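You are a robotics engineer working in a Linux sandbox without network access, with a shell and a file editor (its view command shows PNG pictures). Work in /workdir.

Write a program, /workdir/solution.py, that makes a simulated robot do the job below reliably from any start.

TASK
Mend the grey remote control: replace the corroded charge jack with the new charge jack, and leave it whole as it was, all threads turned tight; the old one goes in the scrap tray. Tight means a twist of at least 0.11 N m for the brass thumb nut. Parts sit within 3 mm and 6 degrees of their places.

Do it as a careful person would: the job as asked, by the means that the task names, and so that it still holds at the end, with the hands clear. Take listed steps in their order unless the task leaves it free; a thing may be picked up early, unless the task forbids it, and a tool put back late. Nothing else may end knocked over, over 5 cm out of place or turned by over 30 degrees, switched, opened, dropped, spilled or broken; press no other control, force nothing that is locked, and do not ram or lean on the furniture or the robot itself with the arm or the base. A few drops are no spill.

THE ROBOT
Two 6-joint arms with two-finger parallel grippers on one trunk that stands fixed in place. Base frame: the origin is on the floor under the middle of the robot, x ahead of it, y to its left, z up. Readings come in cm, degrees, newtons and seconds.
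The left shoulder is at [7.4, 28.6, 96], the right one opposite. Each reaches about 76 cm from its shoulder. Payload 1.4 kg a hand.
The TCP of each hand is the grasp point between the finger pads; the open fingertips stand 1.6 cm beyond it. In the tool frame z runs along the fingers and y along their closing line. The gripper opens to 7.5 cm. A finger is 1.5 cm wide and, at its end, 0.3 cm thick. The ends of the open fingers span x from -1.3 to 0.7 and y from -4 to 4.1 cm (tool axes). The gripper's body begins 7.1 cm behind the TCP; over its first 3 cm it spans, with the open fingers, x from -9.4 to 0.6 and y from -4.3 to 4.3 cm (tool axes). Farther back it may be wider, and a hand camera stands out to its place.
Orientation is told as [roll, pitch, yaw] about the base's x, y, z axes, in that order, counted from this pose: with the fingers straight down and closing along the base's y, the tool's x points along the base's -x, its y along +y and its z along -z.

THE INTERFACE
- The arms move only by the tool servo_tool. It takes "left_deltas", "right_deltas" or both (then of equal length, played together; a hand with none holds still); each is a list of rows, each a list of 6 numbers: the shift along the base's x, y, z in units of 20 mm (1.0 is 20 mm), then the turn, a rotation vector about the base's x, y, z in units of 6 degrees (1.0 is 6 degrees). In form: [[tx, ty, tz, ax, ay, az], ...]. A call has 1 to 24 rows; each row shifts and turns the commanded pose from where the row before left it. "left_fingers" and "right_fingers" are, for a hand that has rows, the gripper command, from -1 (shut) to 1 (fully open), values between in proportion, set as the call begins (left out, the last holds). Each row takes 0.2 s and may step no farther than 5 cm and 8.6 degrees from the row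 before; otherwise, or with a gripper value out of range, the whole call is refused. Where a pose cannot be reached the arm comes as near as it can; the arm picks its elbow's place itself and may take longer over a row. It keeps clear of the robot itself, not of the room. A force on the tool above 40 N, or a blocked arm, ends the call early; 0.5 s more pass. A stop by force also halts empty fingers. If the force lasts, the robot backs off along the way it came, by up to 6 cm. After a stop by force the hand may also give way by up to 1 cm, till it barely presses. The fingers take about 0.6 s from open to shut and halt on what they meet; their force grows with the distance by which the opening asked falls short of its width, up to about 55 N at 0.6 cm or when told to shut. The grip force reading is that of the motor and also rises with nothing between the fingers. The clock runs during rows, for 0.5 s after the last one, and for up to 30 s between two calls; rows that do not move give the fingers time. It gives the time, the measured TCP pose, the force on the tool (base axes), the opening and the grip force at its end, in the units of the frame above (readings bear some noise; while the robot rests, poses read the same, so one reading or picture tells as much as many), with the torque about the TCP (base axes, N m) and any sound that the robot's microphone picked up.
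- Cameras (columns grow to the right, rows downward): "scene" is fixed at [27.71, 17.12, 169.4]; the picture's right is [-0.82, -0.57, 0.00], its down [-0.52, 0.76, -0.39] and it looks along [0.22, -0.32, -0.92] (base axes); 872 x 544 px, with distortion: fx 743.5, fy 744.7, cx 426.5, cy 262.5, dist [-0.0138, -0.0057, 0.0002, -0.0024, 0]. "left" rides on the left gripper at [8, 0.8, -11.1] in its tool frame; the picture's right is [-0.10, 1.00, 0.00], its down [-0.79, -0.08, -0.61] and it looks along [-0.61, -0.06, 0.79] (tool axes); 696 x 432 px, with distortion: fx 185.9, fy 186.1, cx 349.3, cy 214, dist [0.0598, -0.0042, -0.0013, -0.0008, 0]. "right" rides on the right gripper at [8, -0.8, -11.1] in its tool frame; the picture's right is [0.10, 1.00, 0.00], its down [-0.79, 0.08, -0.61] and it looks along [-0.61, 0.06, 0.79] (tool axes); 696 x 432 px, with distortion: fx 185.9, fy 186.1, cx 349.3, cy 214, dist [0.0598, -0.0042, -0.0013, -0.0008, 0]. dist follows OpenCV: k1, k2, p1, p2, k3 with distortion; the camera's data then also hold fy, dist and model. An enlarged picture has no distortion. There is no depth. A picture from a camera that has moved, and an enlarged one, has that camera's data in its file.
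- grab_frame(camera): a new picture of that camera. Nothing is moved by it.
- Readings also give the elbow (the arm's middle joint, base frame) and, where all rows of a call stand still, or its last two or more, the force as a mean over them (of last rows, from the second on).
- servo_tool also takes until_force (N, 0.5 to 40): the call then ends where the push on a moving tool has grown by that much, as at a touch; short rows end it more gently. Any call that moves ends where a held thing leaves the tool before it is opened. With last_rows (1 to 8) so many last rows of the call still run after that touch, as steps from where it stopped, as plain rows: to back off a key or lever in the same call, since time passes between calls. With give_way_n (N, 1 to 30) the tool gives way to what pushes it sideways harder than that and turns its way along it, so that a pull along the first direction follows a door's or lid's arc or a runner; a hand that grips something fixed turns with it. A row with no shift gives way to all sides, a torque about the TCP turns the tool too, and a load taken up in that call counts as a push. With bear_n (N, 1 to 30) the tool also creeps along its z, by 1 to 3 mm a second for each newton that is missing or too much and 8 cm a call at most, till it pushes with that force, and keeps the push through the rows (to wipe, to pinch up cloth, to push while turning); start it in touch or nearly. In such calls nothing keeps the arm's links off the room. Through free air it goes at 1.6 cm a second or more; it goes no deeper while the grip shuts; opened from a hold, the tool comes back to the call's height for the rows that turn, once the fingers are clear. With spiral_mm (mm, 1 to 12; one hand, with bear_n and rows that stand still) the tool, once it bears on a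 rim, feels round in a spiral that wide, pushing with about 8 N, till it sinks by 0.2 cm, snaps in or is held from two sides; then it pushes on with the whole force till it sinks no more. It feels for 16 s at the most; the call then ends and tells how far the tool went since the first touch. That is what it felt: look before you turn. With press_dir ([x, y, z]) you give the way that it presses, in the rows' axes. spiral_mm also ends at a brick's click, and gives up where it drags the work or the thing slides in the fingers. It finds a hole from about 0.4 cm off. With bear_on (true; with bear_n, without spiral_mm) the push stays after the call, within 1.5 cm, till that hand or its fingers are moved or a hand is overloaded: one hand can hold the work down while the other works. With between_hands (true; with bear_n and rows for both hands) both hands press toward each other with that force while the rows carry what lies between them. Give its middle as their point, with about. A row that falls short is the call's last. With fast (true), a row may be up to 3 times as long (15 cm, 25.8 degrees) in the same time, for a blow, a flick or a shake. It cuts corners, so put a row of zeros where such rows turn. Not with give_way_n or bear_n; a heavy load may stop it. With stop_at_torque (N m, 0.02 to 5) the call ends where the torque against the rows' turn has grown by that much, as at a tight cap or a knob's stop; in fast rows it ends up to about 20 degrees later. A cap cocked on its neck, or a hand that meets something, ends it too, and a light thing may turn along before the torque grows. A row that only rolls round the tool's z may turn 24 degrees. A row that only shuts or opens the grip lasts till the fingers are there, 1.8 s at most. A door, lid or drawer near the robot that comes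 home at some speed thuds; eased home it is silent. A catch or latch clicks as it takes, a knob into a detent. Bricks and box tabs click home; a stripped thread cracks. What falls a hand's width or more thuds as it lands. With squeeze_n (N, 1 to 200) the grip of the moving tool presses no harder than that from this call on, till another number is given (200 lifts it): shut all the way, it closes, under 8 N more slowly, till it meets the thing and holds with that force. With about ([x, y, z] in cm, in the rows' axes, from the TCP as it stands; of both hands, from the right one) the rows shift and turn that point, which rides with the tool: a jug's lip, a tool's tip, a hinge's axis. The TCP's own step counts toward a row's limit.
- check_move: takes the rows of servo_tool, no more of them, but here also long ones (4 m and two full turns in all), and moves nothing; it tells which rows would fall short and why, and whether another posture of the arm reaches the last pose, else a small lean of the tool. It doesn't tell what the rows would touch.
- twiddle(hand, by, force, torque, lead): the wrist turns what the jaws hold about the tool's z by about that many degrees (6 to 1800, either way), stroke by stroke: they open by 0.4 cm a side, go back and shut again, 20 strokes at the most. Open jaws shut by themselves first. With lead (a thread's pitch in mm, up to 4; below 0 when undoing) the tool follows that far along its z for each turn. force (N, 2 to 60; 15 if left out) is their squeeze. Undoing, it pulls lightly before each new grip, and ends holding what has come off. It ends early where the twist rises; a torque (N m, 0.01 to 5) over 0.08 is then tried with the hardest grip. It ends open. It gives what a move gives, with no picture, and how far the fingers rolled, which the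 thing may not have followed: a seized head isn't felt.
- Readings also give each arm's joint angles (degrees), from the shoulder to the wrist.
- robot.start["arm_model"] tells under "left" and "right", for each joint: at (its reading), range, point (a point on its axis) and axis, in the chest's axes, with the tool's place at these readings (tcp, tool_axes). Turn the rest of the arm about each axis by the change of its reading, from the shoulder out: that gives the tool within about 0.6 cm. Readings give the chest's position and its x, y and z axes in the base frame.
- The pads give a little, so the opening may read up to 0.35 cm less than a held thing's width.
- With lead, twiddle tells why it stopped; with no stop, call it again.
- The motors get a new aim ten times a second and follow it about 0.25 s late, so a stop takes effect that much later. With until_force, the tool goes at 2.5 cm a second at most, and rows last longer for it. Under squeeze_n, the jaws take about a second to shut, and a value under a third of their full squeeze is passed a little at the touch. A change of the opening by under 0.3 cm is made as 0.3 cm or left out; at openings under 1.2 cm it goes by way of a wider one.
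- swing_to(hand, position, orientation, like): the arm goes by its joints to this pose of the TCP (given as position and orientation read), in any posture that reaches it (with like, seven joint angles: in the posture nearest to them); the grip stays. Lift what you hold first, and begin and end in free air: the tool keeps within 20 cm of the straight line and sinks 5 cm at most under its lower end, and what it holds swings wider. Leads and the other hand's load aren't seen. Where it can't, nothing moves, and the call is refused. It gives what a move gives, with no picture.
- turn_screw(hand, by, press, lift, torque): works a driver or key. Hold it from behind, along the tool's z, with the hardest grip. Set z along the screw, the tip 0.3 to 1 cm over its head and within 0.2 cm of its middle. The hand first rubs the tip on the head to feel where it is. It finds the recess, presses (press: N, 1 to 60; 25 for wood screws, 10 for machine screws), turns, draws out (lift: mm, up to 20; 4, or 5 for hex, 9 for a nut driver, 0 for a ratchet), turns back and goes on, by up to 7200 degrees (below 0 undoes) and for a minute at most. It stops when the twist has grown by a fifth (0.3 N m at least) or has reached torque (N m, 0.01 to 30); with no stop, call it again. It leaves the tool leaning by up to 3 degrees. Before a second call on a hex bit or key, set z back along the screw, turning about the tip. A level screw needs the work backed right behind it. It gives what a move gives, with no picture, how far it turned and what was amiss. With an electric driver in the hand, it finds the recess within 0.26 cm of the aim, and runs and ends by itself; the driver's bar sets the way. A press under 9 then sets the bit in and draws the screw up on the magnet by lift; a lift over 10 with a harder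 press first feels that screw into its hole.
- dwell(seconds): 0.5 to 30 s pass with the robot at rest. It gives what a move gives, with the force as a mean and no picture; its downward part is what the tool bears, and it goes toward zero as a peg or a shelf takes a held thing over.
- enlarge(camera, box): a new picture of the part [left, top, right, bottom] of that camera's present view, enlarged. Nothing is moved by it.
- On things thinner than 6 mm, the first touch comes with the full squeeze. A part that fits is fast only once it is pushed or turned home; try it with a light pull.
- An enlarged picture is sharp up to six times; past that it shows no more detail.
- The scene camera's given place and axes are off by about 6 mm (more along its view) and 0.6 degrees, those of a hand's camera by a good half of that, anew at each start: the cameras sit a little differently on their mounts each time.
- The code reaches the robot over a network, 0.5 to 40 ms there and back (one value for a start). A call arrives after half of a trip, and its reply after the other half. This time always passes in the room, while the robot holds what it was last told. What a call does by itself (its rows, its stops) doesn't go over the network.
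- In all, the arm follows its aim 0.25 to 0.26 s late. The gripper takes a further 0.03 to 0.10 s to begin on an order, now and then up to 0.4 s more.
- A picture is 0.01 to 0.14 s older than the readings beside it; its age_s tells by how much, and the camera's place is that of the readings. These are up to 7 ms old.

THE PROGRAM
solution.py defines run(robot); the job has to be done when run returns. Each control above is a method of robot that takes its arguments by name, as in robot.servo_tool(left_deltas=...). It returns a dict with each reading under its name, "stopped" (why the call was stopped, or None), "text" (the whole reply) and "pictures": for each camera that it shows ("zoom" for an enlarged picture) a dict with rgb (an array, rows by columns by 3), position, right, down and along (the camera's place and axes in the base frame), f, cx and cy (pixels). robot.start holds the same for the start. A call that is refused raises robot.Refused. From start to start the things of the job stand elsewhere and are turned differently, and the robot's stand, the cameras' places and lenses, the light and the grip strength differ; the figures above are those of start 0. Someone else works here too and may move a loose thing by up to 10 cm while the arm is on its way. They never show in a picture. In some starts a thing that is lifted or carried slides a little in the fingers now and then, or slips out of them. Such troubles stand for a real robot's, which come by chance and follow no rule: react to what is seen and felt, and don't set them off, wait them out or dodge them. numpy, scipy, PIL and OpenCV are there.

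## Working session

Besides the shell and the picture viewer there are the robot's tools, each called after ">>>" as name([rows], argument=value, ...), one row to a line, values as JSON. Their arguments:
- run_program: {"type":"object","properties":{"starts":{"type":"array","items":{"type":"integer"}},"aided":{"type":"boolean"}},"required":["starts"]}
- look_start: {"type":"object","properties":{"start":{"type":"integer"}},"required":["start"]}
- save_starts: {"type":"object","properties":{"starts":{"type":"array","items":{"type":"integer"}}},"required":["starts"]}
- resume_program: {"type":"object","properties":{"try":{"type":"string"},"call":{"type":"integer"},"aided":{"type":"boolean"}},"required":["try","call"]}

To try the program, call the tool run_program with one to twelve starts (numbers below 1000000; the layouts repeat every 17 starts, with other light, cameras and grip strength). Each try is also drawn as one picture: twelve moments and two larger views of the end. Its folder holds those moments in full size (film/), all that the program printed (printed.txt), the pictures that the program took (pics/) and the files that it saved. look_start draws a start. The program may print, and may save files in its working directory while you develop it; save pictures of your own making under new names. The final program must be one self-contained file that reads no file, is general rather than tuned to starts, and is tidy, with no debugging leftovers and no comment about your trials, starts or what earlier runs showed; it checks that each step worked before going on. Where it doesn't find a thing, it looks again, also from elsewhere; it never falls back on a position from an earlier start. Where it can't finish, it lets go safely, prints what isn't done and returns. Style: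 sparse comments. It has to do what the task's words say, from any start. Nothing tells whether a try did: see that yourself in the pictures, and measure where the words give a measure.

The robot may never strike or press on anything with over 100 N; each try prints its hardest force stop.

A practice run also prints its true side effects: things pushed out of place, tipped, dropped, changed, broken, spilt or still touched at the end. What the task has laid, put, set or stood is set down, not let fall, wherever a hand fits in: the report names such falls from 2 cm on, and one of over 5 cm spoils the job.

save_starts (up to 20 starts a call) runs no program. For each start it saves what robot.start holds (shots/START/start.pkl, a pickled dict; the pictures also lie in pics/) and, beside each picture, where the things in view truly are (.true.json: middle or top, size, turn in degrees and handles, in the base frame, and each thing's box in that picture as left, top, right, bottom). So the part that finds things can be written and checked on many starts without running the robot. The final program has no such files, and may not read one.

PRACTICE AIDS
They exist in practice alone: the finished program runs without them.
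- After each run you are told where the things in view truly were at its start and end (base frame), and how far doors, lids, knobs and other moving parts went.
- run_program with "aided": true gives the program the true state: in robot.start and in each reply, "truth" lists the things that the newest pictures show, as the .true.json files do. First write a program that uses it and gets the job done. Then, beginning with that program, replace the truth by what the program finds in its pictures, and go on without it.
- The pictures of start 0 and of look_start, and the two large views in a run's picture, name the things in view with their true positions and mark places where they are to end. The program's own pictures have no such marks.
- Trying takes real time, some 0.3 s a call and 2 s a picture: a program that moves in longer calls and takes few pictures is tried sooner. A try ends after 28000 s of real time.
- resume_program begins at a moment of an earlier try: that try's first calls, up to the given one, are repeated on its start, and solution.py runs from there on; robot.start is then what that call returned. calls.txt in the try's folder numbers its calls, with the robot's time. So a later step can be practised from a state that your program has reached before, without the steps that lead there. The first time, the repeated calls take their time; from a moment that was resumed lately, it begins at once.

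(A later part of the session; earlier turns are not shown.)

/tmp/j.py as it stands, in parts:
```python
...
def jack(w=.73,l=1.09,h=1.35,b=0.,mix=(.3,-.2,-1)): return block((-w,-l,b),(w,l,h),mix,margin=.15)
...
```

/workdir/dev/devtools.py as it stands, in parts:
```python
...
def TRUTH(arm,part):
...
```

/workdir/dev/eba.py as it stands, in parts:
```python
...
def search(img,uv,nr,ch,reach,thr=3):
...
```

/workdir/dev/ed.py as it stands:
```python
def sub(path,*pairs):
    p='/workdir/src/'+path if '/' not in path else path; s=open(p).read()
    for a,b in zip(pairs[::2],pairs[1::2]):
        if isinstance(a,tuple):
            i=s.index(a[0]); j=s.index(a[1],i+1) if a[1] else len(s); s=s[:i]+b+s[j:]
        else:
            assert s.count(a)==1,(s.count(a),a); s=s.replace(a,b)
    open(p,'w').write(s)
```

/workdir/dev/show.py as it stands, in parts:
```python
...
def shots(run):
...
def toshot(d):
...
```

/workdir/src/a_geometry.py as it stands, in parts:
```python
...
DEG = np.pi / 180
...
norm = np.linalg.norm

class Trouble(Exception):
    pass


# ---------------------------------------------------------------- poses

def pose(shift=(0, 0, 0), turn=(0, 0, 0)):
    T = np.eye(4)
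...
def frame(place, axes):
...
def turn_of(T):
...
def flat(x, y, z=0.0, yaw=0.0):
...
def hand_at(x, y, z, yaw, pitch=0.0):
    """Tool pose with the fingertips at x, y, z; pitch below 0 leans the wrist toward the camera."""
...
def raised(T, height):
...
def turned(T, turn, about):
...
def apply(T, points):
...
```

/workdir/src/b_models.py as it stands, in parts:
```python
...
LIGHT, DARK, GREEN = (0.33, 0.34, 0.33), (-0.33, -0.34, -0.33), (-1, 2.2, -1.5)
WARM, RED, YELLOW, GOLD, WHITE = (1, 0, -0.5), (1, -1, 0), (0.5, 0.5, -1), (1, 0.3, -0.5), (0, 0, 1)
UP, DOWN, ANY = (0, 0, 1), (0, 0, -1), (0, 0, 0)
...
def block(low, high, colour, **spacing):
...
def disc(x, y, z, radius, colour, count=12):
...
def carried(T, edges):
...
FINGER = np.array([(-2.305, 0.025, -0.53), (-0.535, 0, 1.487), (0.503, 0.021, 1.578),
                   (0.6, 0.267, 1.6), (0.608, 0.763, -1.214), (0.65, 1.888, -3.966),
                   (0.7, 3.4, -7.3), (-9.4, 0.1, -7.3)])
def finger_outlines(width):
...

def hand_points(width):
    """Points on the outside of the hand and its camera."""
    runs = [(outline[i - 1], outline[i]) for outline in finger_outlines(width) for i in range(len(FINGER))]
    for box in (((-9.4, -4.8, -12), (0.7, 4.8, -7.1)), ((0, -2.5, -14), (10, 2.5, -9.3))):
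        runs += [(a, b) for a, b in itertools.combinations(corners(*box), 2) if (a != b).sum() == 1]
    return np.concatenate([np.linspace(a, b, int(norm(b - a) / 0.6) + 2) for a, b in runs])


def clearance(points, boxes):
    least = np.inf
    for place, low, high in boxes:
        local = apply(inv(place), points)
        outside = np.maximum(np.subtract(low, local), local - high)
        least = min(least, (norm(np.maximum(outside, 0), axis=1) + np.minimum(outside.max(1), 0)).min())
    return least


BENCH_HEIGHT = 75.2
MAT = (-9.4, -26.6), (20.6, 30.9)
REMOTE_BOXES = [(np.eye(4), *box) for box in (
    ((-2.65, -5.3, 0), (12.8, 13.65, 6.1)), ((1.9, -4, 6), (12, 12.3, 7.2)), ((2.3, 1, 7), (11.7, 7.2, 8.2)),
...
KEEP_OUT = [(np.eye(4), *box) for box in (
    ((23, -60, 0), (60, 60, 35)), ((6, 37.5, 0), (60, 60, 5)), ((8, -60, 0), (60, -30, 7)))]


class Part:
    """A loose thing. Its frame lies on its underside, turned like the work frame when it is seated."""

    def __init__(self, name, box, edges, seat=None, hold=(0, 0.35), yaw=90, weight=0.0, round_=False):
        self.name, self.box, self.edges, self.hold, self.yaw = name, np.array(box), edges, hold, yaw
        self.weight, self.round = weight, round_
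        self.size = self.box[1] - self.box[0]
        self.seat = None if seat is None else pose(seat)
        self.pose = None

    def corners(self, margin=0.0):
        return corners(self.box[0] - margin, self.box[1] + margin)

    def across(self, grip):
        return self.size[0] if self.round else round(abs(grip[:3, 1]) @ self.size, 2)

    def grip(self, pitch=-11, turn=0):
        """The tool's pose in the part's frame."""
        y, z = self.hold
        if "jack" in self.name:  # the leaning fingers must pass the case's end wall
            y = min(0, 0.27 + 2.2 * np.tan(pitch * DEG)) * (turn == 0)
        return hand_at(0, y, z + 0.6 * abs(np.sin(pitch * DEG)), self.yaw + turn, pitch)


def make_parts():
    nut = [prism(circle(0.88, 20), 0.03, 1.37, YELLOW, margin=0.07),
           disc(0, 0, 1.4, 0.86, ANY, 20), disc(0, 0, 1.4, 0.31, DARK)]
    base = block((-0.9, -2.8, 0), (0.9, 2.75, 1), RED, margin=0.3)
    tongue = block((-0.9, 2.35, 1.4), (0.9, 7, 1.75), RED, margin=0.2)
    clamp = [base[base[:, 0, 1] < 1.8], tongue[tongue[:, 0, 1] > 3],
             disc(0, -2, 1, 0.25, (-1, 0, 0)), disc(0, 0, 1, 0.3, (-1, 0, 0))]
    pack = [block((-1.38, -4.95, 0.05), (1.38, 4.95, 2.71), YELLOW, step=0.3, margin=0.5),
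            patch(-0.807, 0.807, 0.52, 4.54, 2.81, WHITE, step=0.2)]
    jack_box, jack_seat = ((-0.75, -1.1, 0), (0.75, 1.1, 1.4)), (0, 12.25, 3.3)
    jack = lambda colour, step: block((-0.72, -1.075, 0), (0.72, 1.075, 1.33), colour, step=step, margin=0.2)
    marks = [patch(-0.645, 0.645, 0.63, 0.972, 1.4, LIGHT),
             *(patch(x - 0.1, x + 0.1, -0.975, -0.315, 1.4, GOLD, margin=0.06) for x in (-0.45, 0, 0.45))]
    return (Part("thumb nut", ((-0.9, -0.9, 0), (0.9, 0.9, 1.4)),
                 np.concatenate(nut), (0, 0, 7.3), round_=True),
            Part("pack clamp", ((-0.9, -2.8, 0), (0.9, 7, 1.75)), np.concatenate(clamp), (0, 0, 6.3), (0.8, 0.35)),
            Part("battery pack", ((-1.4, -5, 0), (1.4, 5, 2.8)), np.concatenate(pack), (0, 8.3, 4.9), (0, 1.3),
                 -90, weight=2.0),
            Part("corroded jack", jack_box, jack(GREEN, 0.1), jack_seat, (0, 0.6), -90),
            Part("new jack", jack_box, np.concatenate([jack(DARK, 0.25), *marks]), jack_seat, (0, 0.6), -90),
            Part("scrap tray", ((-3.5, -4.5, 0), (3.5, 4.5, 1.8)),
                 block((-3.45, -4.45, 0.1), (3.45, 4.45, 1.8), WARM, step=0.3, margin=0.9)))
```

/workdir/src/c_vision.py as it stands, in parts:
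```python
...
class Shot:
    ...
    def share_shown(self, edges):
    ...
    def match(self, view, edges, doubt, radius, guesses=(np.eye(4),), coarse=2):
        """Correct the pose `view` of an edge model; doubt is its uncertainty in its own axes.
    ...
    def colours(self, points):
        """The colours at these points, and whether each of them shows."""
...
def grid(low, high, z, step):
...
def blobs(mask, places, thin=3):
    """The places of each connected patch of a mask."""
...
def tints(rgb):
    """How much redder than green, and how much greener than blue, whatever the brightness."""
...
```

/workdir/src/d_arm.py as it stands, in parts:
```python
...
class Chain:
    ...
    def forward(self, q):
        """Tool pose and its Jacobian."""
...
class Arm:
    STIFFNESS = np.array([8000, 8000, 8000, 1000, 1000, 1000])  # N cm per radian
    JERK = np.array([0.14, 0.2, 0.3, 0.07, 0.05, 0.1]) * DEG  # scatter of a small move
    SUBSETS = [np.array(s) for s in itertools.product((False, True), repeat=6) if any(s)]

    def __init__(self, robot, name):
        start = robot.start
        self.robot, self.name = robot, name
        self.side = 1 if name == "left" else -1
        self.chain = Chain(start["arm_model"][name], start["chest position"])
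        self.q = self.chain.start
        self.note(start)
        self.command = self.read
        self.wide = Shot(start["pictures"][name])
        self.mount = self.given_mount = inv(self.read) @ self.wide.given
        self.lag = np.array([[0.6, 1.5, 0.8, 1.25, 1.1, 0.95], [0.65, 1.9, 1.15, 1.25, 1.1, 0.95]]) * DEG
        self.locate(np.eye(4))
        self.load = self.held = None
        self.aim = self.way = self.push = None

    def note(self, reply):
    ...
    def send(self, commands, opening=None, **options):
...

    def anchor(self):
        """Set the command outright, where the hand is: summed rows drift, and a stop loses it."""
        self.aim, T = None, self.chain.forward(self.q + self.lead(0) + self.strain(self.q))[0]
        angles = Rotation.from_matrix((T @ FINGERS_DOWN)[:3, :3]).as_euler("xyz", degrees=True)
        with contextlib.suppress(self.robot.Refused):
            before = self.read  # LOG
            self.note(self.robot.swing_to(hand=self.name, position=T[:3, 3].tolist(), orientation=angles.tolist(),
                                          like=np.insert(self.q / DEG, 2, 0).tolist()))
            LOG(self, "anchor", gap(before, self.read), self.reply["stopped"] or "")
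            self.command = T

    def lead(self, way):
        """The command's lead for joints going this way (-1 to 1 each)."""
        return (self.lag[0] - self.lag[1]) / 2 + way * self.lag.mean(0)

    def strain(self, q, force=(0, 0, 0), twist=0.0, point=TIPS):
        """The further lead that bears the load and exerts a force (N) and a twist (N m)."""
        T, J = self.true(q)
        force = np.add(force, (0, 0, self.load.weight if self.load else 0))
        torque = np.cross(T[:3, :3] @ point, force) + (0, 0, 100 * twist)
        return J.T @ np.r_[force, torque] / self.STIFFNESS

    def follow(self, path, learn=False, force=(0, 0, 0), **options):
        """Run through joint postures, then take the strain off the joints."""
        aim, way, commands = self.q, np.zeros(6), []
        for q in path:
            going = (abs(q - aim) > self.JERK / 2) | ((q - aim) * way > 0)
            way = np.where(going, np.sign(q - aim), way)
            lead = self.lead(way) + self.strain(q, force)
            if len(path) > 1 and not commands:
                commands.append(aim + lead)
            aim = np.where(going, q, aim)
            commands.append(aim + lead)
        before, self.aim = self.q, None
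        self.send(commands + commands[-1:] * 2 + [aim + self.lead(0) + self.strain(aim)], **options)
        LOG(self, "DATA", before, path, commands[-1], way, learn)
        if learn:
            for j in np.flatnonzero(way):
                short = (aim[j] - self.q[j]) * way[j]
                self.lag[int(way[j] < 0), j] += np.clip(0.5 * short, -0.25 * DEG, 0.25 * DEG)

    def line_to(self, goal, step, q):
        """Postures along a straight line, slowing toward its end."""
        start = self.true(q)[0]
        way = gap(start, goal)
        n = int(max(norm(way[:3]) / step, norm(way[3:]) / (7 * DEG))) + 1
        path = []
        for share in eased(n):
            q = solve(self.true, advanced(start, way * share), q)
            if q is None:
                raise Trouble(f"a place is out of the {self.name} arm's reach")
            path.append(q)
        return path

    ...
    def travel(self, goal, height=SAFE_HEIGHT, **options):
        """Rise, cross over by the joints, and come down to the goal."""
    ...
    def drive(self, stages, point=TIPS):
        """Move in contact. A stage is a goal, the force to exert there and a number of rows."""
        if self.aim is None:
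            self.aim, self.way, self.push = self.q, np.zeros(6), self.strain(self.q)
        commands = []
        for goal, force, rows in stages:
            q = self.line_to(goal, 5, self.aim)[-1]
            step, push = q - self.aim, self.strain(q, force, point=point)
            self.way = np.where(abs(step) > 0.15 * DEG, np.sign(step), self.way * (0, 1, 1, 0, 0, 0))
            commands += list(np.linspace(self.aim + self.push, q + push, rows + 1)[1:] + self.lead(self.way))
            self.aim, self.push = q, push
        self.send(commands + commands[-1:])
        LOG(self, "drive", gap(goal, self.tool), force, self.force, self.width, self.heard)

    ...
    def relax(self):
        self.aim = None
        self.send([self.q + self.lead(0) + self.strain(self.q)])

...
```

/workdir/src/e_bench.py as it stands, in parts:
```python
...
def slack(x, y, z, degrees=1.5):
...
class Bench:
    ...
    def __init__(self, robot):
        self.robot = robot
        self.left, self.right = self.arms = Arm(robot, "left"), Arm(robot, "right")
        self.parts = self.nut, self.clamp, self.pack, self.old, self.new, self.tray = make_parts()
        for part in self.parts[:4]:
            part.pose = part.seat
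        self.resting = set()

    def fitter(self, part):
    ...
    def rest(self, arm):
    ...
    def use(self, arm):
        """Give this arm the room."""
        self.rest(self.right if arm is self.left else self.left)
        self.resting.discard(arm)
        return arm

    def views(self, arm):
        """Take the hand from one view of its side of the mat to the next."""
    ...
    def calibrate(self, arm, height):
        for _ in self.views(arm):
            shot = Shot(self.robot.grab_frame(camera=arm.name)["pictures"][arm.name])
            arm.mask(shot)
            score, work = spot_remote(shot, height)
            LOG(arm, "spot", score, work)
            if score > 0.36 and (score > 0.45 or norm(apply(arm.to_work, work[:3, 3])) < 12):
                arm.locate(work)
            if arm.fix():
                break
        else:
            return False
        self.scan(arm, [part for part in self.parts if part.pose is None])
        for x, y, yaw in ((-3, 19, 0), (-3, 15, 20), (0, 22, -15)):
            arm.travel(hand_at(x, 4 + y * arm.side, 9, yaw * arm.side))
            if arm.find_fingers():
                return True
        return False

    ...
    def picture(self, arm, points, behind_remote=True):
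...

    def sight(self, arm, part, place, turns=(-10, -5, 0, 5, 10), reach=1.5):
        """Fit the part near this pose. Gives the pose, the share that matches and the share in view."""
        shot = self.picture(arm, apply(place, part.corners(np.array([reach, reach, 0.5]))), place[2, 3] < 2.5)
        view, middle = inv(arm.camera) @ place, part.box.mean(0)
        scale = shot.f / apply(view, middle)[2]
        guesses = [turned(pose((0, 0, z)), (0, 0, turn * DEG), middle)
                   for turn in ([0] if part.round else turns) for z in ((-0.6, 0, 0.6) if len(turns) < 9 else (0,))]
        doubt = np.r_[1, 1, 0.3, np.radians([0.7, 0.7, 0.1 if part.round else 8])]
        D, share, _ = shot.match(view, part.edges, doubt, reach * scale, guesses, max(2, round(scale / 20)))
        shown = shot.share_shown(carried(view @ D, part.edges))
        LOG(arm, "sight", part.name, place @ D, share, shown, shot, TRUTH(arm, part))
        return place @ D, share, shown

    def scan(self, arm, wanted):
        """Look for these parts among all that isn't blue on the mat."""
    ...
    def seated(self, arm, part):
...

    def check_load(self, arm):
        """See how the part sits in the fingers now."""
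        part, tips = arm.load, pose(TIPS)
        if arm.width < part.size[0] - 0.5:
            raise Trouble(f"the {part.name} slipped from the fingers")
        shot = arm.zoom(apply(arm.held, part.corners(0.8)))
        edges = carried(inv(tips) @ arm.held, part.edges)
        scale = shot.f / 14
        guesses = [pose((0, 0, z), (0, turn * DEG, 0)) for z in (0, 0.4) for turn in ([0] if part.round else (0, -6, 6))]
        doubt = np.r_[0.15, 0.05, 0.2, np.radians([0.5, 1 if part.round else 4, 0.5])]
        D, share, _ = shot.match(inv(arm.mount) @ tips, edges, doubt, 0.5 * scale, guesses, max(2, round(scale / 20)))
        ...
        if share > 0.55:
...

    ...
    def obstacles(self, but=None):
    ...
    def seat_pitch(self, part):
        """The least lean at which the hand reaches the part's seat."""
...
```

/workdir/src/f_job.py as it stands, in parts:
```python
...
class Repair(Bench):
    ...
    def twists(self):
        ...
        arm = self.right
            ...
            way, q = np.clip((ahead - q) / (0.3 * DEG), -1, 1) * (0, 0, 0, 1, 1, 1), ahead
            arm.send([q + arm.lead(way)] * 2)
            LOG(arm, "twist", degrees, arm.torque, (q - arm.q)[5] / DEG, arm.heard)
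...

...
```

```bash
cd /workdir && for s in 3 14 24 25 1; do grep -B2 -A7 -m1 "onpin" runs/046_start$s/log.txt | cut -c1-130; echo; done
```

```text
388 r drive [-0.09 0.01 -0.36 -0.15 0.37 0.15] (0, 0, -1) [1.00 0.30 2.30] 1.70 
389 r fix [0.03 0.01 0.08 -0.06 0.05 -0.03] 0.78 299
389 r onpin [-0.09 0.02 6.73 -0.10 0.32 0.10] T(0.00 -0.13 6.83 y-0 t1)
390 r drive [-0.10 0.02 0.05 -0.10 0.32 0.10] (0, 0, -2) [-0.50 -0.60 1.10] 1.70 
392 r grip 2.81 0.00 
393 r go [0.09 0.05 0.33 0.37 -0.61 -0.03] 
394 r fix [-0.09 0.01 -0.13 0.11 -0.03 -0.00] 0.80 317
395 r sight pack clamp [0.00 0.05 6.14 0.50 0.26 -4.52] 0.81 0.84 T(0.05 -0.12 6.33 y-4 t0)
TROUBLE the pack clamp is not seated
398 r anchor [0.00 0.01 0.00 -0.00 -0.00 -0.00] 

454 r drive [-0.06 0.00 -0.55 0.10 0.18 0.04] (0, 0, -1) [-2.50 -0.20 0.80] 1.71 
455 r fix [0.03 0.01 0.08 -0.01 0.01 -0.01] 0.76 283
455 r onpin [-0.06 0.02 6.53 0.11 0.18 0.03] T(-0.10 -0.13 6.62 y-0 t1)
456 r drive [-0.05 0.02 0.14 0.11 0.08 0.01] (0, 0, -2) [1.00 1.00 10.30] 1.71 
458 r grip 2.81 0.10 
459 r go [0.07 0.06 0.33 0.21 -0.39 0.02] 
460 r fix [-0.06 -0.03 -0.11 0.10 -0.10 0.05] 0.78 301
461 r sight pack clamp [0.05 0.11 6.11 0.72 -0.04 -4.78] 0.85 0.93 T(0.02 -0.12 6.33 y-5 t0)
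TROUBLE the pack clamp is not seated
464 r anchor [-0.03 0.04 0.00 -0.00 -0.00 -0.00] 

394 r drive [-0.07 -0.06 -0.46 -0.03 0.18 -0.02] (0, 0, -1) [-1.10 -0.10 1.10] 1.71 
395 r fix [0.10 -0.00 0.05 -0.07 -0.02 0.18] 0.73 275
395 r onpin [-0.08 0.03 6.61 -0.06 0.08 0.14] T(-0.10 -0.03 6.72 y-0 t1)
396 r drive [-0.06 0.01 0.09 -0.05 -0.02 0.02] (0, 0, -2) [-0.80 -0.10 10.00] 1.71 
398 r grip 2.81 0.00 
399 r go [0.09 -0.01 0.41 0.12 -0.49 -0.09] 
400 r fix [-0.15 0.02 -0.07 0.10 0.07 -0.29] 0.76 290
401 r sight pack clamp [0.05 0.05 6.20 0.30 0.01 -4.01] 0.90 1.00 T(-0.05 -0.02 6.33 y-4 t0)
TROUBLE the pack clamp is not seated
404 r anchor [0.00 0.00 -0.01 0.00 -0.10 -0.02] 

453 r drive [-0.08 -0.01 -0.48 0.03 0.32 -0.15] (0, 0, -1) [-0.70 -0.60 2.30] 1.69 
454 r fix [0.02 0.02 0.13 -0.04 0.01 0.09] 0.78 295
454 r onpin [-0.07 -0.01 6.65 0.04 0.27 -0.08] T(0.00 -0.03 6.72 y-0 t1)
455 r drive [-0.05 0.02 0.08 0.14 -0.03 -0.04] (0, 0, -2) [-0.20 -1.70 10.20] 1.69 
457 r grip 2.80 0.10 
458 r go [0.24 0.11 0.63 0.29 -0.69 -0.04] 
459 r fix [-0.11 0.05 -0.15 -0.01 0.03 -0.15] 0.79 313
460 r sight pack clamp [0.04 0.04 6.17 0.38 -0.07 -2.39] 0.95 1.00 T(0.09 -0.03 6.33 y-3 t0)
===== 8 screw the thumb nut tight 460
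460 r choose 0.00 4.06 [4.15 -15.26 1.87 0.23 -10.73 89.92]

386 r drive [-0.09 -0.03 -0.18 -0.02 0.14 0.07] (0, 0, -1) [-0.50 0.70 1.40] 1.70 
387 r fix [0.03 0.02 0.04 0.05 -0.04 -0.04] 0.78 298
387 r onpin [-0.07 -0.01 6.87 -0.06 0.20 0.05] T(0.00 -0.03 6.92 y-0 t1)
388 r drive [-0.08 0.00 0.12 0.24 -0.09 -0.02] (0, 0, -2) [0.30 0.50 10.80] 1.70 
390 r grip 2.79 0.00 
391 r go [0.05 0.07 0.16 0.30 -0.29 -0.06] 
392 r fix [-0.04 -0.01 -0.10 0.05 -0.05 0.01] 0.80 315
393 r sight pack clamp [-0.05 0.00 6.21 0.09 0.14 0.15] 0.87 1.00 T(0.00 -0.03 6.33 y-0 t0)
===== 8 screw the thumb nut tight 393
393 r choose 0.00 3.80 [4.05 -15.50 1.68 -0.01 -10.90 89.84]
```

```bash
cd /workdir && python dev/show.py 046_start21 "n in (369,376,380)" 3 0.8 | tail -1; cp /tmp/k.png /tmp/k1.png; ls runs/041_start4/film runs/041_start4/pics | head -20; python - <<'E'
import cv2,glob,numpy as np
a=cv2.imread('/tmp/k1.png'); f=sorted(glob.glob('/workdir/runs/041_start4/pics/*.png')); print(f[-8:])
b=cv2.imread('/workdir/start0/pics/000_scene.png'); c=cv2.imread(sorted(glob.glob('/workdir/runs/041_start4/film/*.png'))[-1])
c=cv2.resize(c,(a.shape[1]-b.shape[1],b.shape[0]))
cv2.imwrite('/tmp/k.png',np.vstack([a,np.hstack([b,c])]))
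E
```

```text
3 [369, 376, 380]
runs/041_start4/film:
00_0s.png
01_24s.png
02_41s.png
03_70s.png
04_95s.png
05_120s.png
06_144s.png
07_193s.png
08_244s.png
09_315s.png
10_374s.png
11_455s.png

runs/041_start4/pics:
000_left.json
000_left.png
000_right.json
000_right.png
000_scene.json
['/workdir/runs/041_start4/pics/350_zoom.png', '/workdir/runs/041_start4/pics/351_zoom.png', '/workdir/runs/041_start4/pics/354_zoom.png', '/workdir/runs/041_start4/pics/355_zoom.png', '/workdir/runs/041_start4/pics/359_zoom.png', '/workdir/runs/041_start4/pics/360_zoom.png', '/workdir/runs/041_start4/pics/366_zoom.png', '/workdir/runs/041_start4/pics/367_zoom.png']
```

View /tmp/k.png

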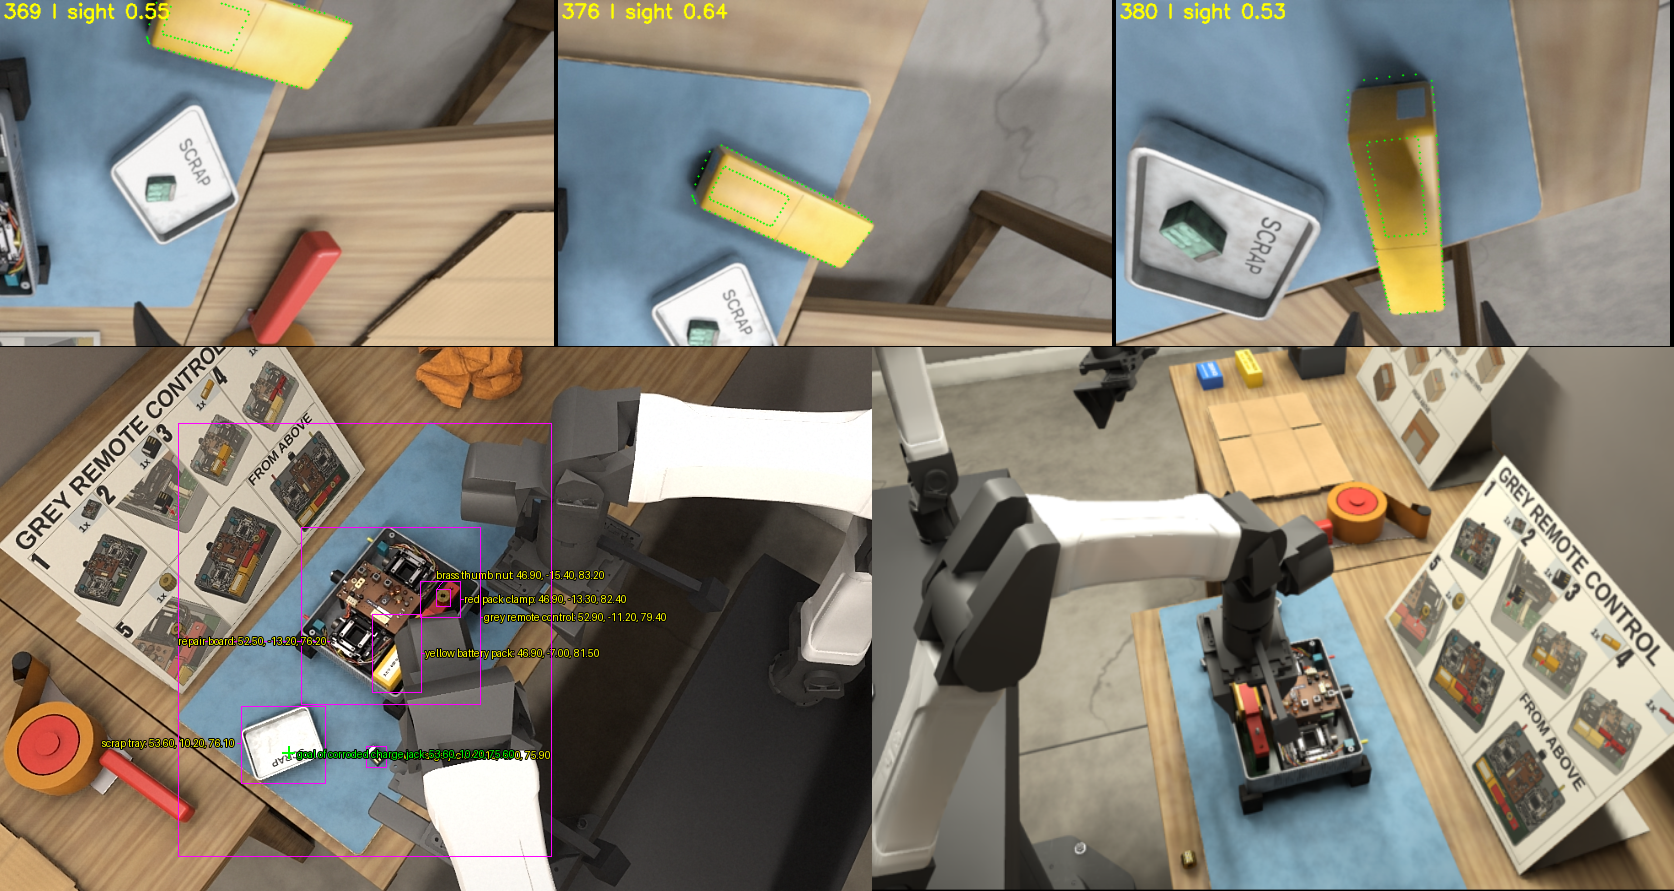

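```bash
cd /workdir && cat > /tmp/nt.py <<'E'
import sys; sys.path.insert(0,'/workdir/dev')
from show import *
nut=make_parts()[0]
E=nut.edges[nut.edges[:,0,2]>1.3]
for r in ('046_start3','046_start13','046_start14','046_start1','046_start16','046_start25','046_start24'):
    out=[]
    for d in shots(r):
        if d['tag']!='sight' or d['h']!='right': continue
        place=d['tool']@d['mount']@d['last']['view']
        if place[2,3]<5: continue
        s=toshot(d); view=s.view@nut.seat; scale=s.f/view[2,3]
        D,share,c=s.match(view,E,np.r_[.15,.15,.4,np.radians([.7,.7,.1])],.8*scale,[pose((0,0,z)) for z in (0,.5)],max(2,round(scale/20)))
        out.append(('nut' if place[2,3]>7 else 'none')+' %.2f %s'%(share,D[:3,3].round(2)))
    print(r,*out,sep=' | ')
E
cd /tmp && python /tmp/nt.py
```

```text
Traceback (most recent call last):
  File "/tmp/nt.py", line 2, in <module>
    from show import *
  File "/workdir/dev/show.py", line 3, in <module>
    from mfit import *
  File "/workdir/dev/mfit.py", line 3, in <module>
    for _f in sorted(glob.glob('/workdir/src/[abc]_*.py')): exec(compile(open(_f).read(),_f,'exec'))
                                                            ~~~~^^^^^^^^^^^^^^^^^^^^^^^^^^^^^^^^^^^^
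  File "/workdir/src/a_geometry.py", line 12, in <module>
    from scipy.ndimage import gaussian_filter1d
  File "/tmp/nt.py", line 3, in <module>
    nut=make_parts()[0]
        ^^^^^^^^^^
NameError: name 'make_parts' is not defined
```

```bash
cd /tmp && mv nt.py nuttop.py && rm -rf __pycache__ && python nuttop.py
```

```text
046_start3 | none 0.19 [0.45 0.14 0.86] | none 0.19 [ 0.   -0.14 -0.4 ] | nut 0.61 [-0.03  0.03 -0.06] | nut 0.78 [-0.   -0.03  0.01] | nut 0.80 [-0.01  0.02 -0.07] | nut 0.54 [-0.04  0.03 -0.06] | nut 0.80 [-0.01 -0.02 -0.01] | nut 0.63 [-0.04  0.03 -0.06]
046_start13 | none 0.26 [-0.16  0.06  1.34] | nut 0.60 [-0.04  0.05 -0.1 ] | nut 0.87 [-0.02  0.08 -0.13] | nut 0.62 [-0.04  0.05 -0.1 ] | nut 0.87 [-0.02  0.08 -0.15] | nut 0.58 [-0.04  0.04 -0.09]
046_start14 | none 0.23 [ 0.2  -0.06 -0.01] | none 0.19 [ 0.05 -0.09  0.  ] | nut 0.46 [ 0.02 -0.05  0.08] | nut 0.72 [ 0.01 -0.12 -0.03] | nut 0.46 [-0.01 -0.04  0.05] | nut 0.69 [ 0.02 -0.06  0.03] | nut 0.46 [-0.05  0.06 -0.12] | nut 0.69 [ 0.01 -0.   -0.04]
046_start1 | none 0.24 [-0.01 -0.18 -0.79] | nut 0.54 [-0.01 -0.03  0.01] | nut 0.76 [-0.    0.01 -0.06] | nut 0.57 [-0.01 -0.01 -0.01] | nut 0.80 [-0.    0.03 -0.09] | nut 0.57 [-0.01  0.   -0.03] | nut 0.75 [ 0.01 -0.1   0.07] | nut 0.54 [-0.03  0.02 -0.06]
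046_start16 | none 0.22 [ 0.14 -0.13 -0.77] | nut 0.65 [-0.03  0.01 -0.04] | nut 0.91 [-0.02  0.07 -0.14] | nut 0.62 [-0.03  0.03 -0.06]
046_start25 | none 0.13 [0.15 0.02 0.77] | nut 0.67 [-0.03  0.04 -0.08] | nut 0.87 [-0.03  0.04 -0.09] | nut 0.63 [-0.02 -0.01 -0.01]
046_start24 | none 0.22 [-0.17  0.11  1.3 ] | none 0.24 [-0.21  0.07  1.37] | nut 0.85 [ 0.01 -0.03 -0.01]
```

```bash
cd /tmp && sed -i 's/^E=nut.edges.*/E=nut.edges/; s/np.r_\[.15,.15,.4/np.r_[1,1,.3/' nuttop.py && python nuttop.py | sed 's/\[[^]]*\]//g'
cd /workdir && python - <<'E'
import sys; sys.path.insert(0,'dev')
from ed import sub
sub('a_geometry.py','''class Trouble(Exception):
    pass
''','''class Trouble(Exception):
    pass


class Jolt(Trouble):
    """A move was stopped by force."""
''')
sub('d_arm.py',
'''    SUBSETS = ''','''    LAG = np.array([[0.6, 0.53, 0.88, 1.25, 1.1, 0.95], [0.6, 0.33, 1.1, 1.25, 1.1, 0.95]]) * DEG  # for each way
    LAG_PER_CM = np.outer([0.024, 0.043], [0, 1, 0, 0, 0, 0]) * DEG  # of reach
    SUBSETS = ''',
'''        self.lag = np.array([[0.6, 1.5, 0.8, 1.25, 1.1, 0.95], [0.65, 1.9, 1.15, 1.25, 1.1, 0.95]]) * DEG
''','''        self.more_lag = np.zeros((2, 6))
''',
'''        self.load = self.held = None
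''','''        self.other = self.load = self.held = None
''',
('''                self.command = self.read
                self.anchor()
''','''    def anchor(self):'''),
'''                heard = self.heard
                for arm in (self, self.other):
                    arm.note(reply)
                    arm.command = arm.read
                    arm.anchor()
                self.heard = heard
                raise (Jolt if "force" in why else Trouble)(f"the {self.name} arm stopped: {why}")

''',
'self.chain.forward(self.q + self.lead(0) + self.strain(self.q))[0]','self.chain.forward(self.at_ease(self.q))[0]',
('''    def lead(self, way):''','''    def strain('''),
'''    def lead(self, q, way):
        """The command's lead for joints going this way (-1 to 1 each)."""
        reach = norm((self.chain.forward(q)[0][:3, 3] - self.chain.points[0])[:2])
        lag = self.LAG + self.LAG_PER_CM * reach + self.more_lag
        return (lag[0] - lag[1]) / 2 + way * lag.mean(0)

    def at_ease(self, q):
        return q + self.lead(q, 0) + self.strain(q)

''',
('''        aim, way, commands = self.q, np.zeros(6), []''','''    def line_to('''),
'''        aim, ways, commands = self.q, [np.zeros(6)], []
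        for q in path:
            going = (abs(q - aim) > self.JERK / 2) | ((q - aim) * ways[-1] > 0)
            ways.append(np.where(going, np.sign(q - aim), ways[-1]))
            lead = self.lead(q, ways[-1]) + self.strain(q, force)
            if len(path) > 1 and not commands:
                commands.append(aim + lead)
            aim = np.where(going, q, aim)
            commands.append(aim + lead)
        before = self.q  # LOG
        self.aim, way = None, ways[-1]
        self.send(commands + commands[-1:] * 2 + [self.at_ease(aim)], **options)
        LOG(self, "DATA", before, path, commands[-1], way, learn)
        if learn:
            steady = (np.array(ways[-5:]) * way >= 0).all(0)
            short = np.clip(0.5 * (aim - self.q) * way, -0.2 * DEG, 0.2 * DEG) * steady
            self.more_lag = np.clip(self.more_lag + short * [way > 0, way < 0], -0.7 * DEG, 0.7 * DEG)

''',
'''[1:] + self.lead(self.way))''','''[1:] + self.lead(q, self.way))''',
'''self.send([self.q + self.lead(0) + self.strain(self.q)])''','''self.send([self.at_ease(self.q)])''')
sub('f_job.py','arm.lead(way)','arm.lead(q, way)')
E
```

```text
046_start3 | none 0.15  | none 0.26  | nut 0.55  | nut 0.61  | nut 0.59  | nut 0.45  | nut 0.61  | nut 0.53 
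046_start13 | none 0.24  | nut 0.48  | nut 0.57  | nut 0.53  | nut 0.61  | nut 0.48 
046_start14 | none 0.19  | none 0.25  | nut 0.48  | nut 0.53  | nut 0.48  | nut 0.55  | nut 0.43  | nut 0.58 
046_start1 | none 0.25  | nut 0.48  | nut 0.64  | nut 0.45  | nut 0.62  | nut 0.45  | nut 0.58  | nut 0.43 
046_start16 | none 0.20  | nut 0.49  | nut 0.65  | nut 0.60 
046_start25 | none 0.23  | nut 0.53  | nut 0.67  | nut 0.55 
046_start24 | none 0.24  | none 0.23  | nut 0.73 
```

```bash
cd /workdir && cp -r src src_bak046 && python - <<'E'
import sys; sys.path.insert(0,'dev')
from ed import sub
sub('b_models.py',
('''def hand_points(width):''','''def clearance('''),
'''def hand_points(width):
    """Points on the outside of the hand, its camera and its wrist."""
    runs = [(outline[i - 1], outline[i], 0.6) for outline in finger_outlines(width) for i in range(len(FINGER))]
    for box in (((-9.4, -4.8, -12), (0.7, 4.8, -7.1)), ((0, -2.5, -14), (10, 2.5, -9.3)),
                ((-8, -3.5, -25), (-0.8, 3.5, -12))):
        runs += [(a, b, 0.9) for a, b in itertools.combinations(corners(*box), 2) if (a != b).sum() == 1]
    return np.concatenate([np.linspace(a, b, int(norm(b - a) / step) + 2) for a, b, step in runs])


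''',
'''MAT = (-9.4, -26.6), (20.6, 30.9)
''','''MAT, MAT_THICKNESS = np.array([(-9.4, -26.6), (20.6, 30.9)]), 1.2
''',
('''class Part:''','''def make_parts():'''),
'''def over_mat(place):
    """How far inside the mat's edge each of these places is."""
    place = np.asarray(place)[..., :2]
    return np.minimum(place - MAT[0], MAT[1] - place).min(-1)


UPRIGHT, SIDES, ENDS = (0, 0), [(0, 90), (0, -90)], [(90, 0), (-90, 0)]


class Part:
    """A loose thing. Its frame lies on its underside, turned like the work frame when it is seated.

    It is made of blocks, the first of which is gripped. A lie tells by how many degrees it
    is tipped about x and y.
    """

    def __init__(self, name, blocks, edges, falls=(), seat=None, hold=(0, 0.35), yaw=90, weight=0.0):
        self.name, self.hold, self.yaw, self.weight = name, hold, yaw, weight
        self.solid, self.outline = np.concatenate([corners(*block) for block in blocks]), edges
        self.core = np.subtract(blocks[0][1], blocks[0][0])
        self.long = self.core[1] > 5
        self.lies = [UPRIGHT, *falls]
        self.seat = None if seat is None else pose(seat)
        self.pose = self.lost_at = None
        self.lay(UPRIGHT)

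    def lay(self, lie):
        about_x, about_y = np.radians(lie)
        tipped = pose(turn=(about_x, 0, 0)) @ pose(turn=(0, about_y, 0)) @ pose((0, 0, -self.core[2] / 2))
        self.tipped = raised(tipped, -apply(tipped, self.solid)[:, 2].min())
        self.points, self.edges = apply(self.tipped, self.solid), carried(self.tipped, self.outline)
        self.box = np.array([self.points.min(0), self.points.max(0)])
        self.size = self.box[1] - self.box[0]
        self.lie, self.tumbled = lie, lie != UPRIGHT
        self.round = "nut" in self.name and not self.tumbled

    def lose(self, place):
        self.pose, self.lost_at = None, place[:3, 3]

    def corners(self, margin=0.0):
        return corners(self.box[0] - margin, self.box[1] + margin)

    def across(self, grip):
        return self.core[0] if self.round else round(abs(grip[:3, 1] @ self.tipped[:3, :3]) @ self.core, 2)

    def grip(self, pitch=-11, turn=0):
        """The tool's pose in the part's frame."""
        y, z = self.hold
        if self.tumbled:
            centre = apply(self.tipped, (0, y, self.core[2] / 2))
            depth = 0.8 - abs(self.tipped[2, [0, 2]]) @ self.core[[0, 2]] / 2 if self.long else 0.2
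            return hand_at(*centre, self.yaw + turn, pitch) @ pose((0, 0, depth))
        if "jack" in self.name:  # the leaning fingers must pass the case's end wall
            y = min(0, 0.27 + 2.2 * np.tan(pitch * DEG)) * (turn == 0)
        return hand_at(0, y, z + 0.6 * abs(np.sin(pitch * DEG)), self.yaw + turn, pitch)

    def tipping(self, grip):
        """How to hold the tumbled part on the mat so that it settles on its next face, or None."""
        axis = -np.sign((0, self.lie[1], 0) if self.lie[1] else (self.lie[0], 0, 0))
        hand = hand_points(self.across(grip) + 0.6)
        for degrees in (90, 80, 70, 60) if self.long else (90, 80, 70):
            T = pose(turn=axis * degrees * DEG)
            T = raised(T, -apply(T, self.points)[:, 2].min())
            if (apply(T @ grip, hand)[:, 2] > np.where(hand[:, 2] > -7, -0.2, 0.3 if self.long else 1.2)).all():
                return T
        return None


''',
'''           disc(0, 0, 1.4, 0.86, ANY, 20), disc(0, 0, 1.4, 0.31, DARK)]
''','''           disc(0, 0, 1.4, 0.86, ANY, 20), disc(0, 0, 1.4, 0.31, DARK)]
    nut += [carried(pose((0, 0, 1.4), (np.pi, 0, 0)), edges) for edges in nut[1:]]
''',
'''jack_box, jack_seat = ((-0.75, -1.1, 0), (0.75, 1.1, 1.4)), (0, 12.25, 3.3)''',
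'''jack_body, jack_fit = [((-0.75, -1.1, 0), (0.75, 1.1, 1.4))], ((0, 12.25, 3.3), (0, 0.6), -90)''',
('''    return (Part("thumb nut"''',None),
'''    tray = block((-3.45, -4.45, 0.1), (3.45, 4.45, 1.8), WARM, step=0.3, margin=0.9)
    return (Part("thumb nut", [((-0.9, -0.9, 0), (0.9, 0.9, 1.4))], np.concatenate(nut), SIDES[:1], (0, 0, 7.3)),
            Part("pack clamp", [((-0.9, -2.8, 0), (0.9, 2.75, 1)), ((-0.9, 2.35, 1.4), (0.9, 7, 1.75))],
                 np.concatenate(clamp), [*SIDES, (8, 180)], (0, 0, 6.3), (0.8, 0.35)),
            Part("battery pack", [((-1.4, -5, 0), (1.4, 5, 2.8))], np.concatenate(pack), SIDES,
                 (0, 8.3, 4.9), (0, 1.3), -90, weight=2.0),
            Part("corroded jack", jack_body, jack(GREEN, 0.1), ENDS[:1], *jack_fit),
            Part("new jack", jack_body, np.concatenate([jack(DARK, 0.25), *marks]), SIDES + ENDS, *jack_fit),
            Part("scrap tray", [((-3.5, -4.5, 0), (3.5, 4.5, 1.8))], tray))
''')
E
cat > /tmp/tip.py <<'E'
import sys; sys.path.insert(0,'/workdir/dev')
from mfit import *
for p in make_parts():
    for lie in p.lies[1:]:
        p.lay(lie); out=[]
        for turn in (0,90,180,270)[::1+int(p.long)]:
            for pitch in (33,22,0,-11,-25,-38):
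                g=p.grip(pitch,turn); T=p.tipping(g)
                if T is not None: out.append((turn,pitch,int(round(norm(turn_of(T))/DEG)),float(p.across(g))))
        print(p.name,lie,p.box.round(2).tolist(),apply(p.grip(0),TIPS).round(2),out)
E
cd /tmp; python /tmp/tip.py
```

```text
thumb nut (0, 90) [[-0.7, -0.9, 0.0], [0.7, 0.9, 1.8]] [0.  0.  0.7] [(90, -38, 70, 1.8), (270, 33, 70, 1.8)]
pack clamp (0, 90) [[-0.5, -2.8, 0.0], [1.25, 7.0, 1.8]] [0.  0.8 1. ] [(0, 0, 60, 1.0), (0, -11, 60, 1.0), (0, -25, 60, 1.0), (180, 0, 60, 1.0), (180, -11, 60, 1.0), (180, -25, 60, 1.0)]
pack clamp (0, -90) [[-1.25, -2.8, 0.0], [0.5, 7.0, 1.8]] [0.  0.8 1. ] [(0, 0, 60, 1.0), (0, -11, 60, 1.0), (0, -25, 60, 1.0), (180, 0, 60, 1.0), (180, -11, 60, 1.0), (180, -25, 60, 1.0)]
pack clamp (8, 180) [[-0.9, -2.84, 0.0], [0.9, 7.11, 1.79]] [0.   0.79 0.72] [(0, 0, 60, 1.8), (0, -11, 60, 1.8), (180, 0, 60, 1.8), (180, -11, 60, 1.8)]
battery pack (0, 90) [[-1.4, -5.0, 0.0], [1.4, 5.0, 2.8]] [0. 0. 2.] [(0, 22, 60, 2.8), (0, 0, 60, 2.8), (0, -11, 60, 2.8), (0, -25, 60, 2.8), (0, -38, 60, 2.8), (180, 22, 60, 2.8), (180, 0, 60, 2.8), (180, -11, 60, 2.8), (180, -25, 60, 2.8), (180, -38, 60, 2.8)]
battery pack (0, -90) [[-1.4, -5.0, 0.0], [1.4, 5.0, 2.8]] [0. 0. 2.] [(0, 22, 60, 2.8), (0, 0, 60, 2.8), (0, -11, 60, 2.8), (0, -25, 60, 2.8), (0, -38, 60, 2.8), (180, 22, 60, 2.8), (180, 0, 60, 2.8), (180, -11, 60, 2.8), (180, -25, 60, 2.8), (180, -38, 60, 2.8)]
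corroded jack (90, 0) [[-0.75, -0.7, 0.0], [0.75, 0.7, 2.2]] [0.  0.  0.9] [(0, 33, 70, 1.5), (180, -38, 70, 1.5)]
new jack (0, 90) [[-0.7, -1.1, 0.0], [0.7, 1.1, 1.5]] [0.   0.   0.55] [(90, 33, 70, 2.2), (270, -38, 70, 2.2)]
new jack (0, -90) [[-0.7, -1.1, 0.0], [0.7, 1.1, 1.5]] [0.   0.   0.55] [(90, -38, 70, 2.2), (270, 33, 70, 2.2)]
new jack (90, 0) [[-0.75, -0.7, 0.0], [0.75, 0.7, 2.2]] [0.  0.  0.9] [(0, 33, 70, 1.5), (180, -38, 70, 1.5)]
new jack (-90, 0) [[-0.75, -0.7, 0.0], [0.75, 0.7, 2.2]] [0.  0.  0.9] [(0, -38, 70, 1.5), (180, 33, 70, 1.5)]
```

```bash
cd /workdir && python - <<'E'
import sys; sys.path.insert(0,'dev')
from ed import sub
sub('b_models.py','''((8, -60, 0), (60, -30, 7)))]
''','''((8, -60, 0), (60, -30, 7)))]
TRUNK = (-30, -22, 0), (14.8, 22, 130)  # in the base frame
''')
sub('e_bench.py',
'''        self.parts = self.nut''','''        self.left.other, self.right.other = self.right, self.left
        self.parts = self.nut''',
'''        self.resting = set()
''','''        self.resting, self.chosen = set(), []
''',
'''        self.rest(self.right if arm is self.left else self.left)''','''        self.rest(arm.other)''',
'''        self.scan(arm, [part for part in self.parts if part.pose is None])
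''','''        for part in self.tray, self.new:
            if part.pose is None:
                self.recognise(arm, part, self.patches_on_mat(arm), [UPRIGHT])
''',
('''    def sight(self''','''    def check_load('''),
'''    def sight(self, arm, part, place, reach=1.5, lies=None):
        """Fit the part near this pose; given lies, in the best of them and turned any way.

        Gives the pose, the share of its edges that match and the share that is in view.
        """
        shot = self.picture(arm, apply(place, part.corners(np.array([reach, reach, 0.5]))), place[2, 3] < 2.5)
        view, fits = inv(arm.camera) @ place, []
        for lie in lies or [part.lie]:
            part.lay(lie)
            middle, edges = part.box.mean(0), part.edges.copy()
            if over_mat(place[:3, 3]) < 0:
                edges[:, 4] = ANY
            scale = shot.f / apply(view, middle)[2]
            turns = [0] if part.round else range(0, 360, 8) if lies else range(-10, 11, 5)
            guesses = [turned(pose((0, 0, z)), (0, 0, turn * DEG), middle)
                       for turn in turns for z in ((0,) if lies else (-0.6, 0, 0.6))]
            doubt = np.r_[1, 1, 0.3, np.radians([0.7, 0.7, 0.1 if part.round else 8])]
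            D, share, count = shot.match(view, edges, doubt, reach * scale, guesses, max(2, round(scale / 20)))
            shown = [shot.share_shown(carried(T, edges)) for T in (view, view @ D)]
            score = count * (2 - 1 / max(share, 0.01)) - 4 * part.tumbled
            fits.append((score, lie, place @ D, share * (shown[1] > 0.6 * shown[0]), shown[bool(lies)]))
            LOG(arm, "sight", part.name, place @ D, share, shown[1], shot if lie == (lies or [lie])[-1] else "", TRUTH(arm, part), lie, score)
        _, lie, *found = max(fits, key=lambda fit: fit[0])
        part.lay(lie)
        return found

    def patches_on_mat(self, arm):
        """All that isn't blue."""
        places = grid(MAT[0] + 0.5, MAT[1] - 0.5, 0.7, 0.15)
        rgb, shown = self.picture(arm, places[::10, ::10].reshape(-1, 3)).colours(apply(inv(arm.camera), places))
        warmth = sum(tints(rgb))
        return blobs(shown & (warmth > 0.55 * np.percentile(warmth[shown], 30)), places - (0, 0, 0.7), 5)

    def patches_beside_mat(self, arm):
        """All that stands out from the bare bench."""
        places = grid(MAT[0] - (4, 8), MAT[1] + 3, -0.5, 0.15)
        rgb, shown = self.picture(arm, places[::10, ::10].reshape(-1, 3)).colours(apply(inv(arm.camera), places))
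        shown &= (over_mat(places) < 0) & (sum(tints(rgb)) > -0.1)
        looks = np.dstack([*tints(rgb), np.log(rgb.mean(-1) + 8) / 4])
        odd = norm(looks - np.median(looks[shown], axis=0), axis=-1) > 0.16
        return blobs(shown & odd, places + (0, 0, 0.5 - MAT_THICKNESS), 5)

    def recognise(self, arm, part, patches, lies):
        """Note the part's pose if it is one of these patches."""
        for patch in patches:
            middle, sides, _ = cv2.minAreaRect(patch[:, :2].astype(np.float32))
            part.lay(UPRIGHT)
            if clearance([(*middle, 0.7)], self.obstacles()) > 0 and all(
                    0.45 * size < side < size + 3 for size, side in zip(part.size, sorted(sides))):
                guess = flat(*middle, patch[0, 2]) @ pose(-part.box.mean(0) * (1, 1, 0))
                place, share, shown = self.sight(arm, part, guess, 1 + part.size[1] / 2, lies)
                if share > 0.62 and shown > 0.6:
                    part.pose = place
                    return True
        return False

    def search_bench(self, part):
        if part.lost_at is None:
            arms = self.arms if part.yaw < 0 or part is self.tray else self.arms[::-1]
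        else:
            arms = self.arms if part.lost_at[1] > 4 else self.arms[::-1]
        for arm in arms:
            for _ in self.views(arm):
                arm.fix()
                if any(self.recognise(arm, part, patches(arm), part.lies)
                       for patches in (self.patches_on_mat, self.patches_beside_mat)):
                    return True
                if part is self.old and self.tray.pose is not None:
                    place, share, shown = self.sight(arm, part, raised(self.tray.pose, 0.4), 4, part.lies)
                    if share > 0.7 and shown > 0.6:
                        part.pose = place
                        return True
        return False

    def search_seat(self, part):
        if part.seat is None:
            return False
        part.lay(UPRIGHT)
        arm = self.use(self.fitter(part))
        arm.travel(raised(part.seat @ part.grip(self.seat_pitch(part)), 3.5), opening=5)
        self.seated(arm, part)
        return part.pose is not None

    def find(self, part):
        """Unless its place is known, look for the part on the bench and at its seat."""
        searches = [self.search_bench, self.search_seat]
        if part.lost_at is not None and part.seat is not None and norm((part.lost_at - part.seat[:3, 3])[:2]) < 2:
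            searches.reverse()
        if part.pose is None and not any(search(part) for search in searches):
            raise Trouble(f"the {part.name} was not found")

    def seated(self, arm, part):
        arm.fix()
        part.pose, share, _ = self.sight(arm, part, part.seat, 0.8)
        if share < (0.34 if part.round else 0.55):  # the nut's flanks mirror the clamp
            part.lose(part.seat)
            return False
        return (abs(gap(part.pose, raised(part.seat, -0.12))) < slack(0.3, 0.3, 0.37, 5.5)).all()

    def still_there(self, arm, part):
        """Whether the part lies about as it did; its pose is noted anew."""
        lie, before = part.lie, part.pose
        place, share, shown = self.sight(arm, part, before, lies=part.lies if part.tumbled else None)
        if shown < 0.45:
            part.lay(lie)
            return True
        part.pose, shift = place, gap(before, place)
        if share < 0.55:
            part.lose(before)
        return share >= 0.55 and part.lie == lie and norm(shift[:2]) < 2 and abs(shift[5]) < 15 * DEG

    def check(self, arm, part):
        if not self.still_there(arm, part):
            raise Trouble(f"the {part.name} has moved")

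''')
E
```

```text
(no output)
```

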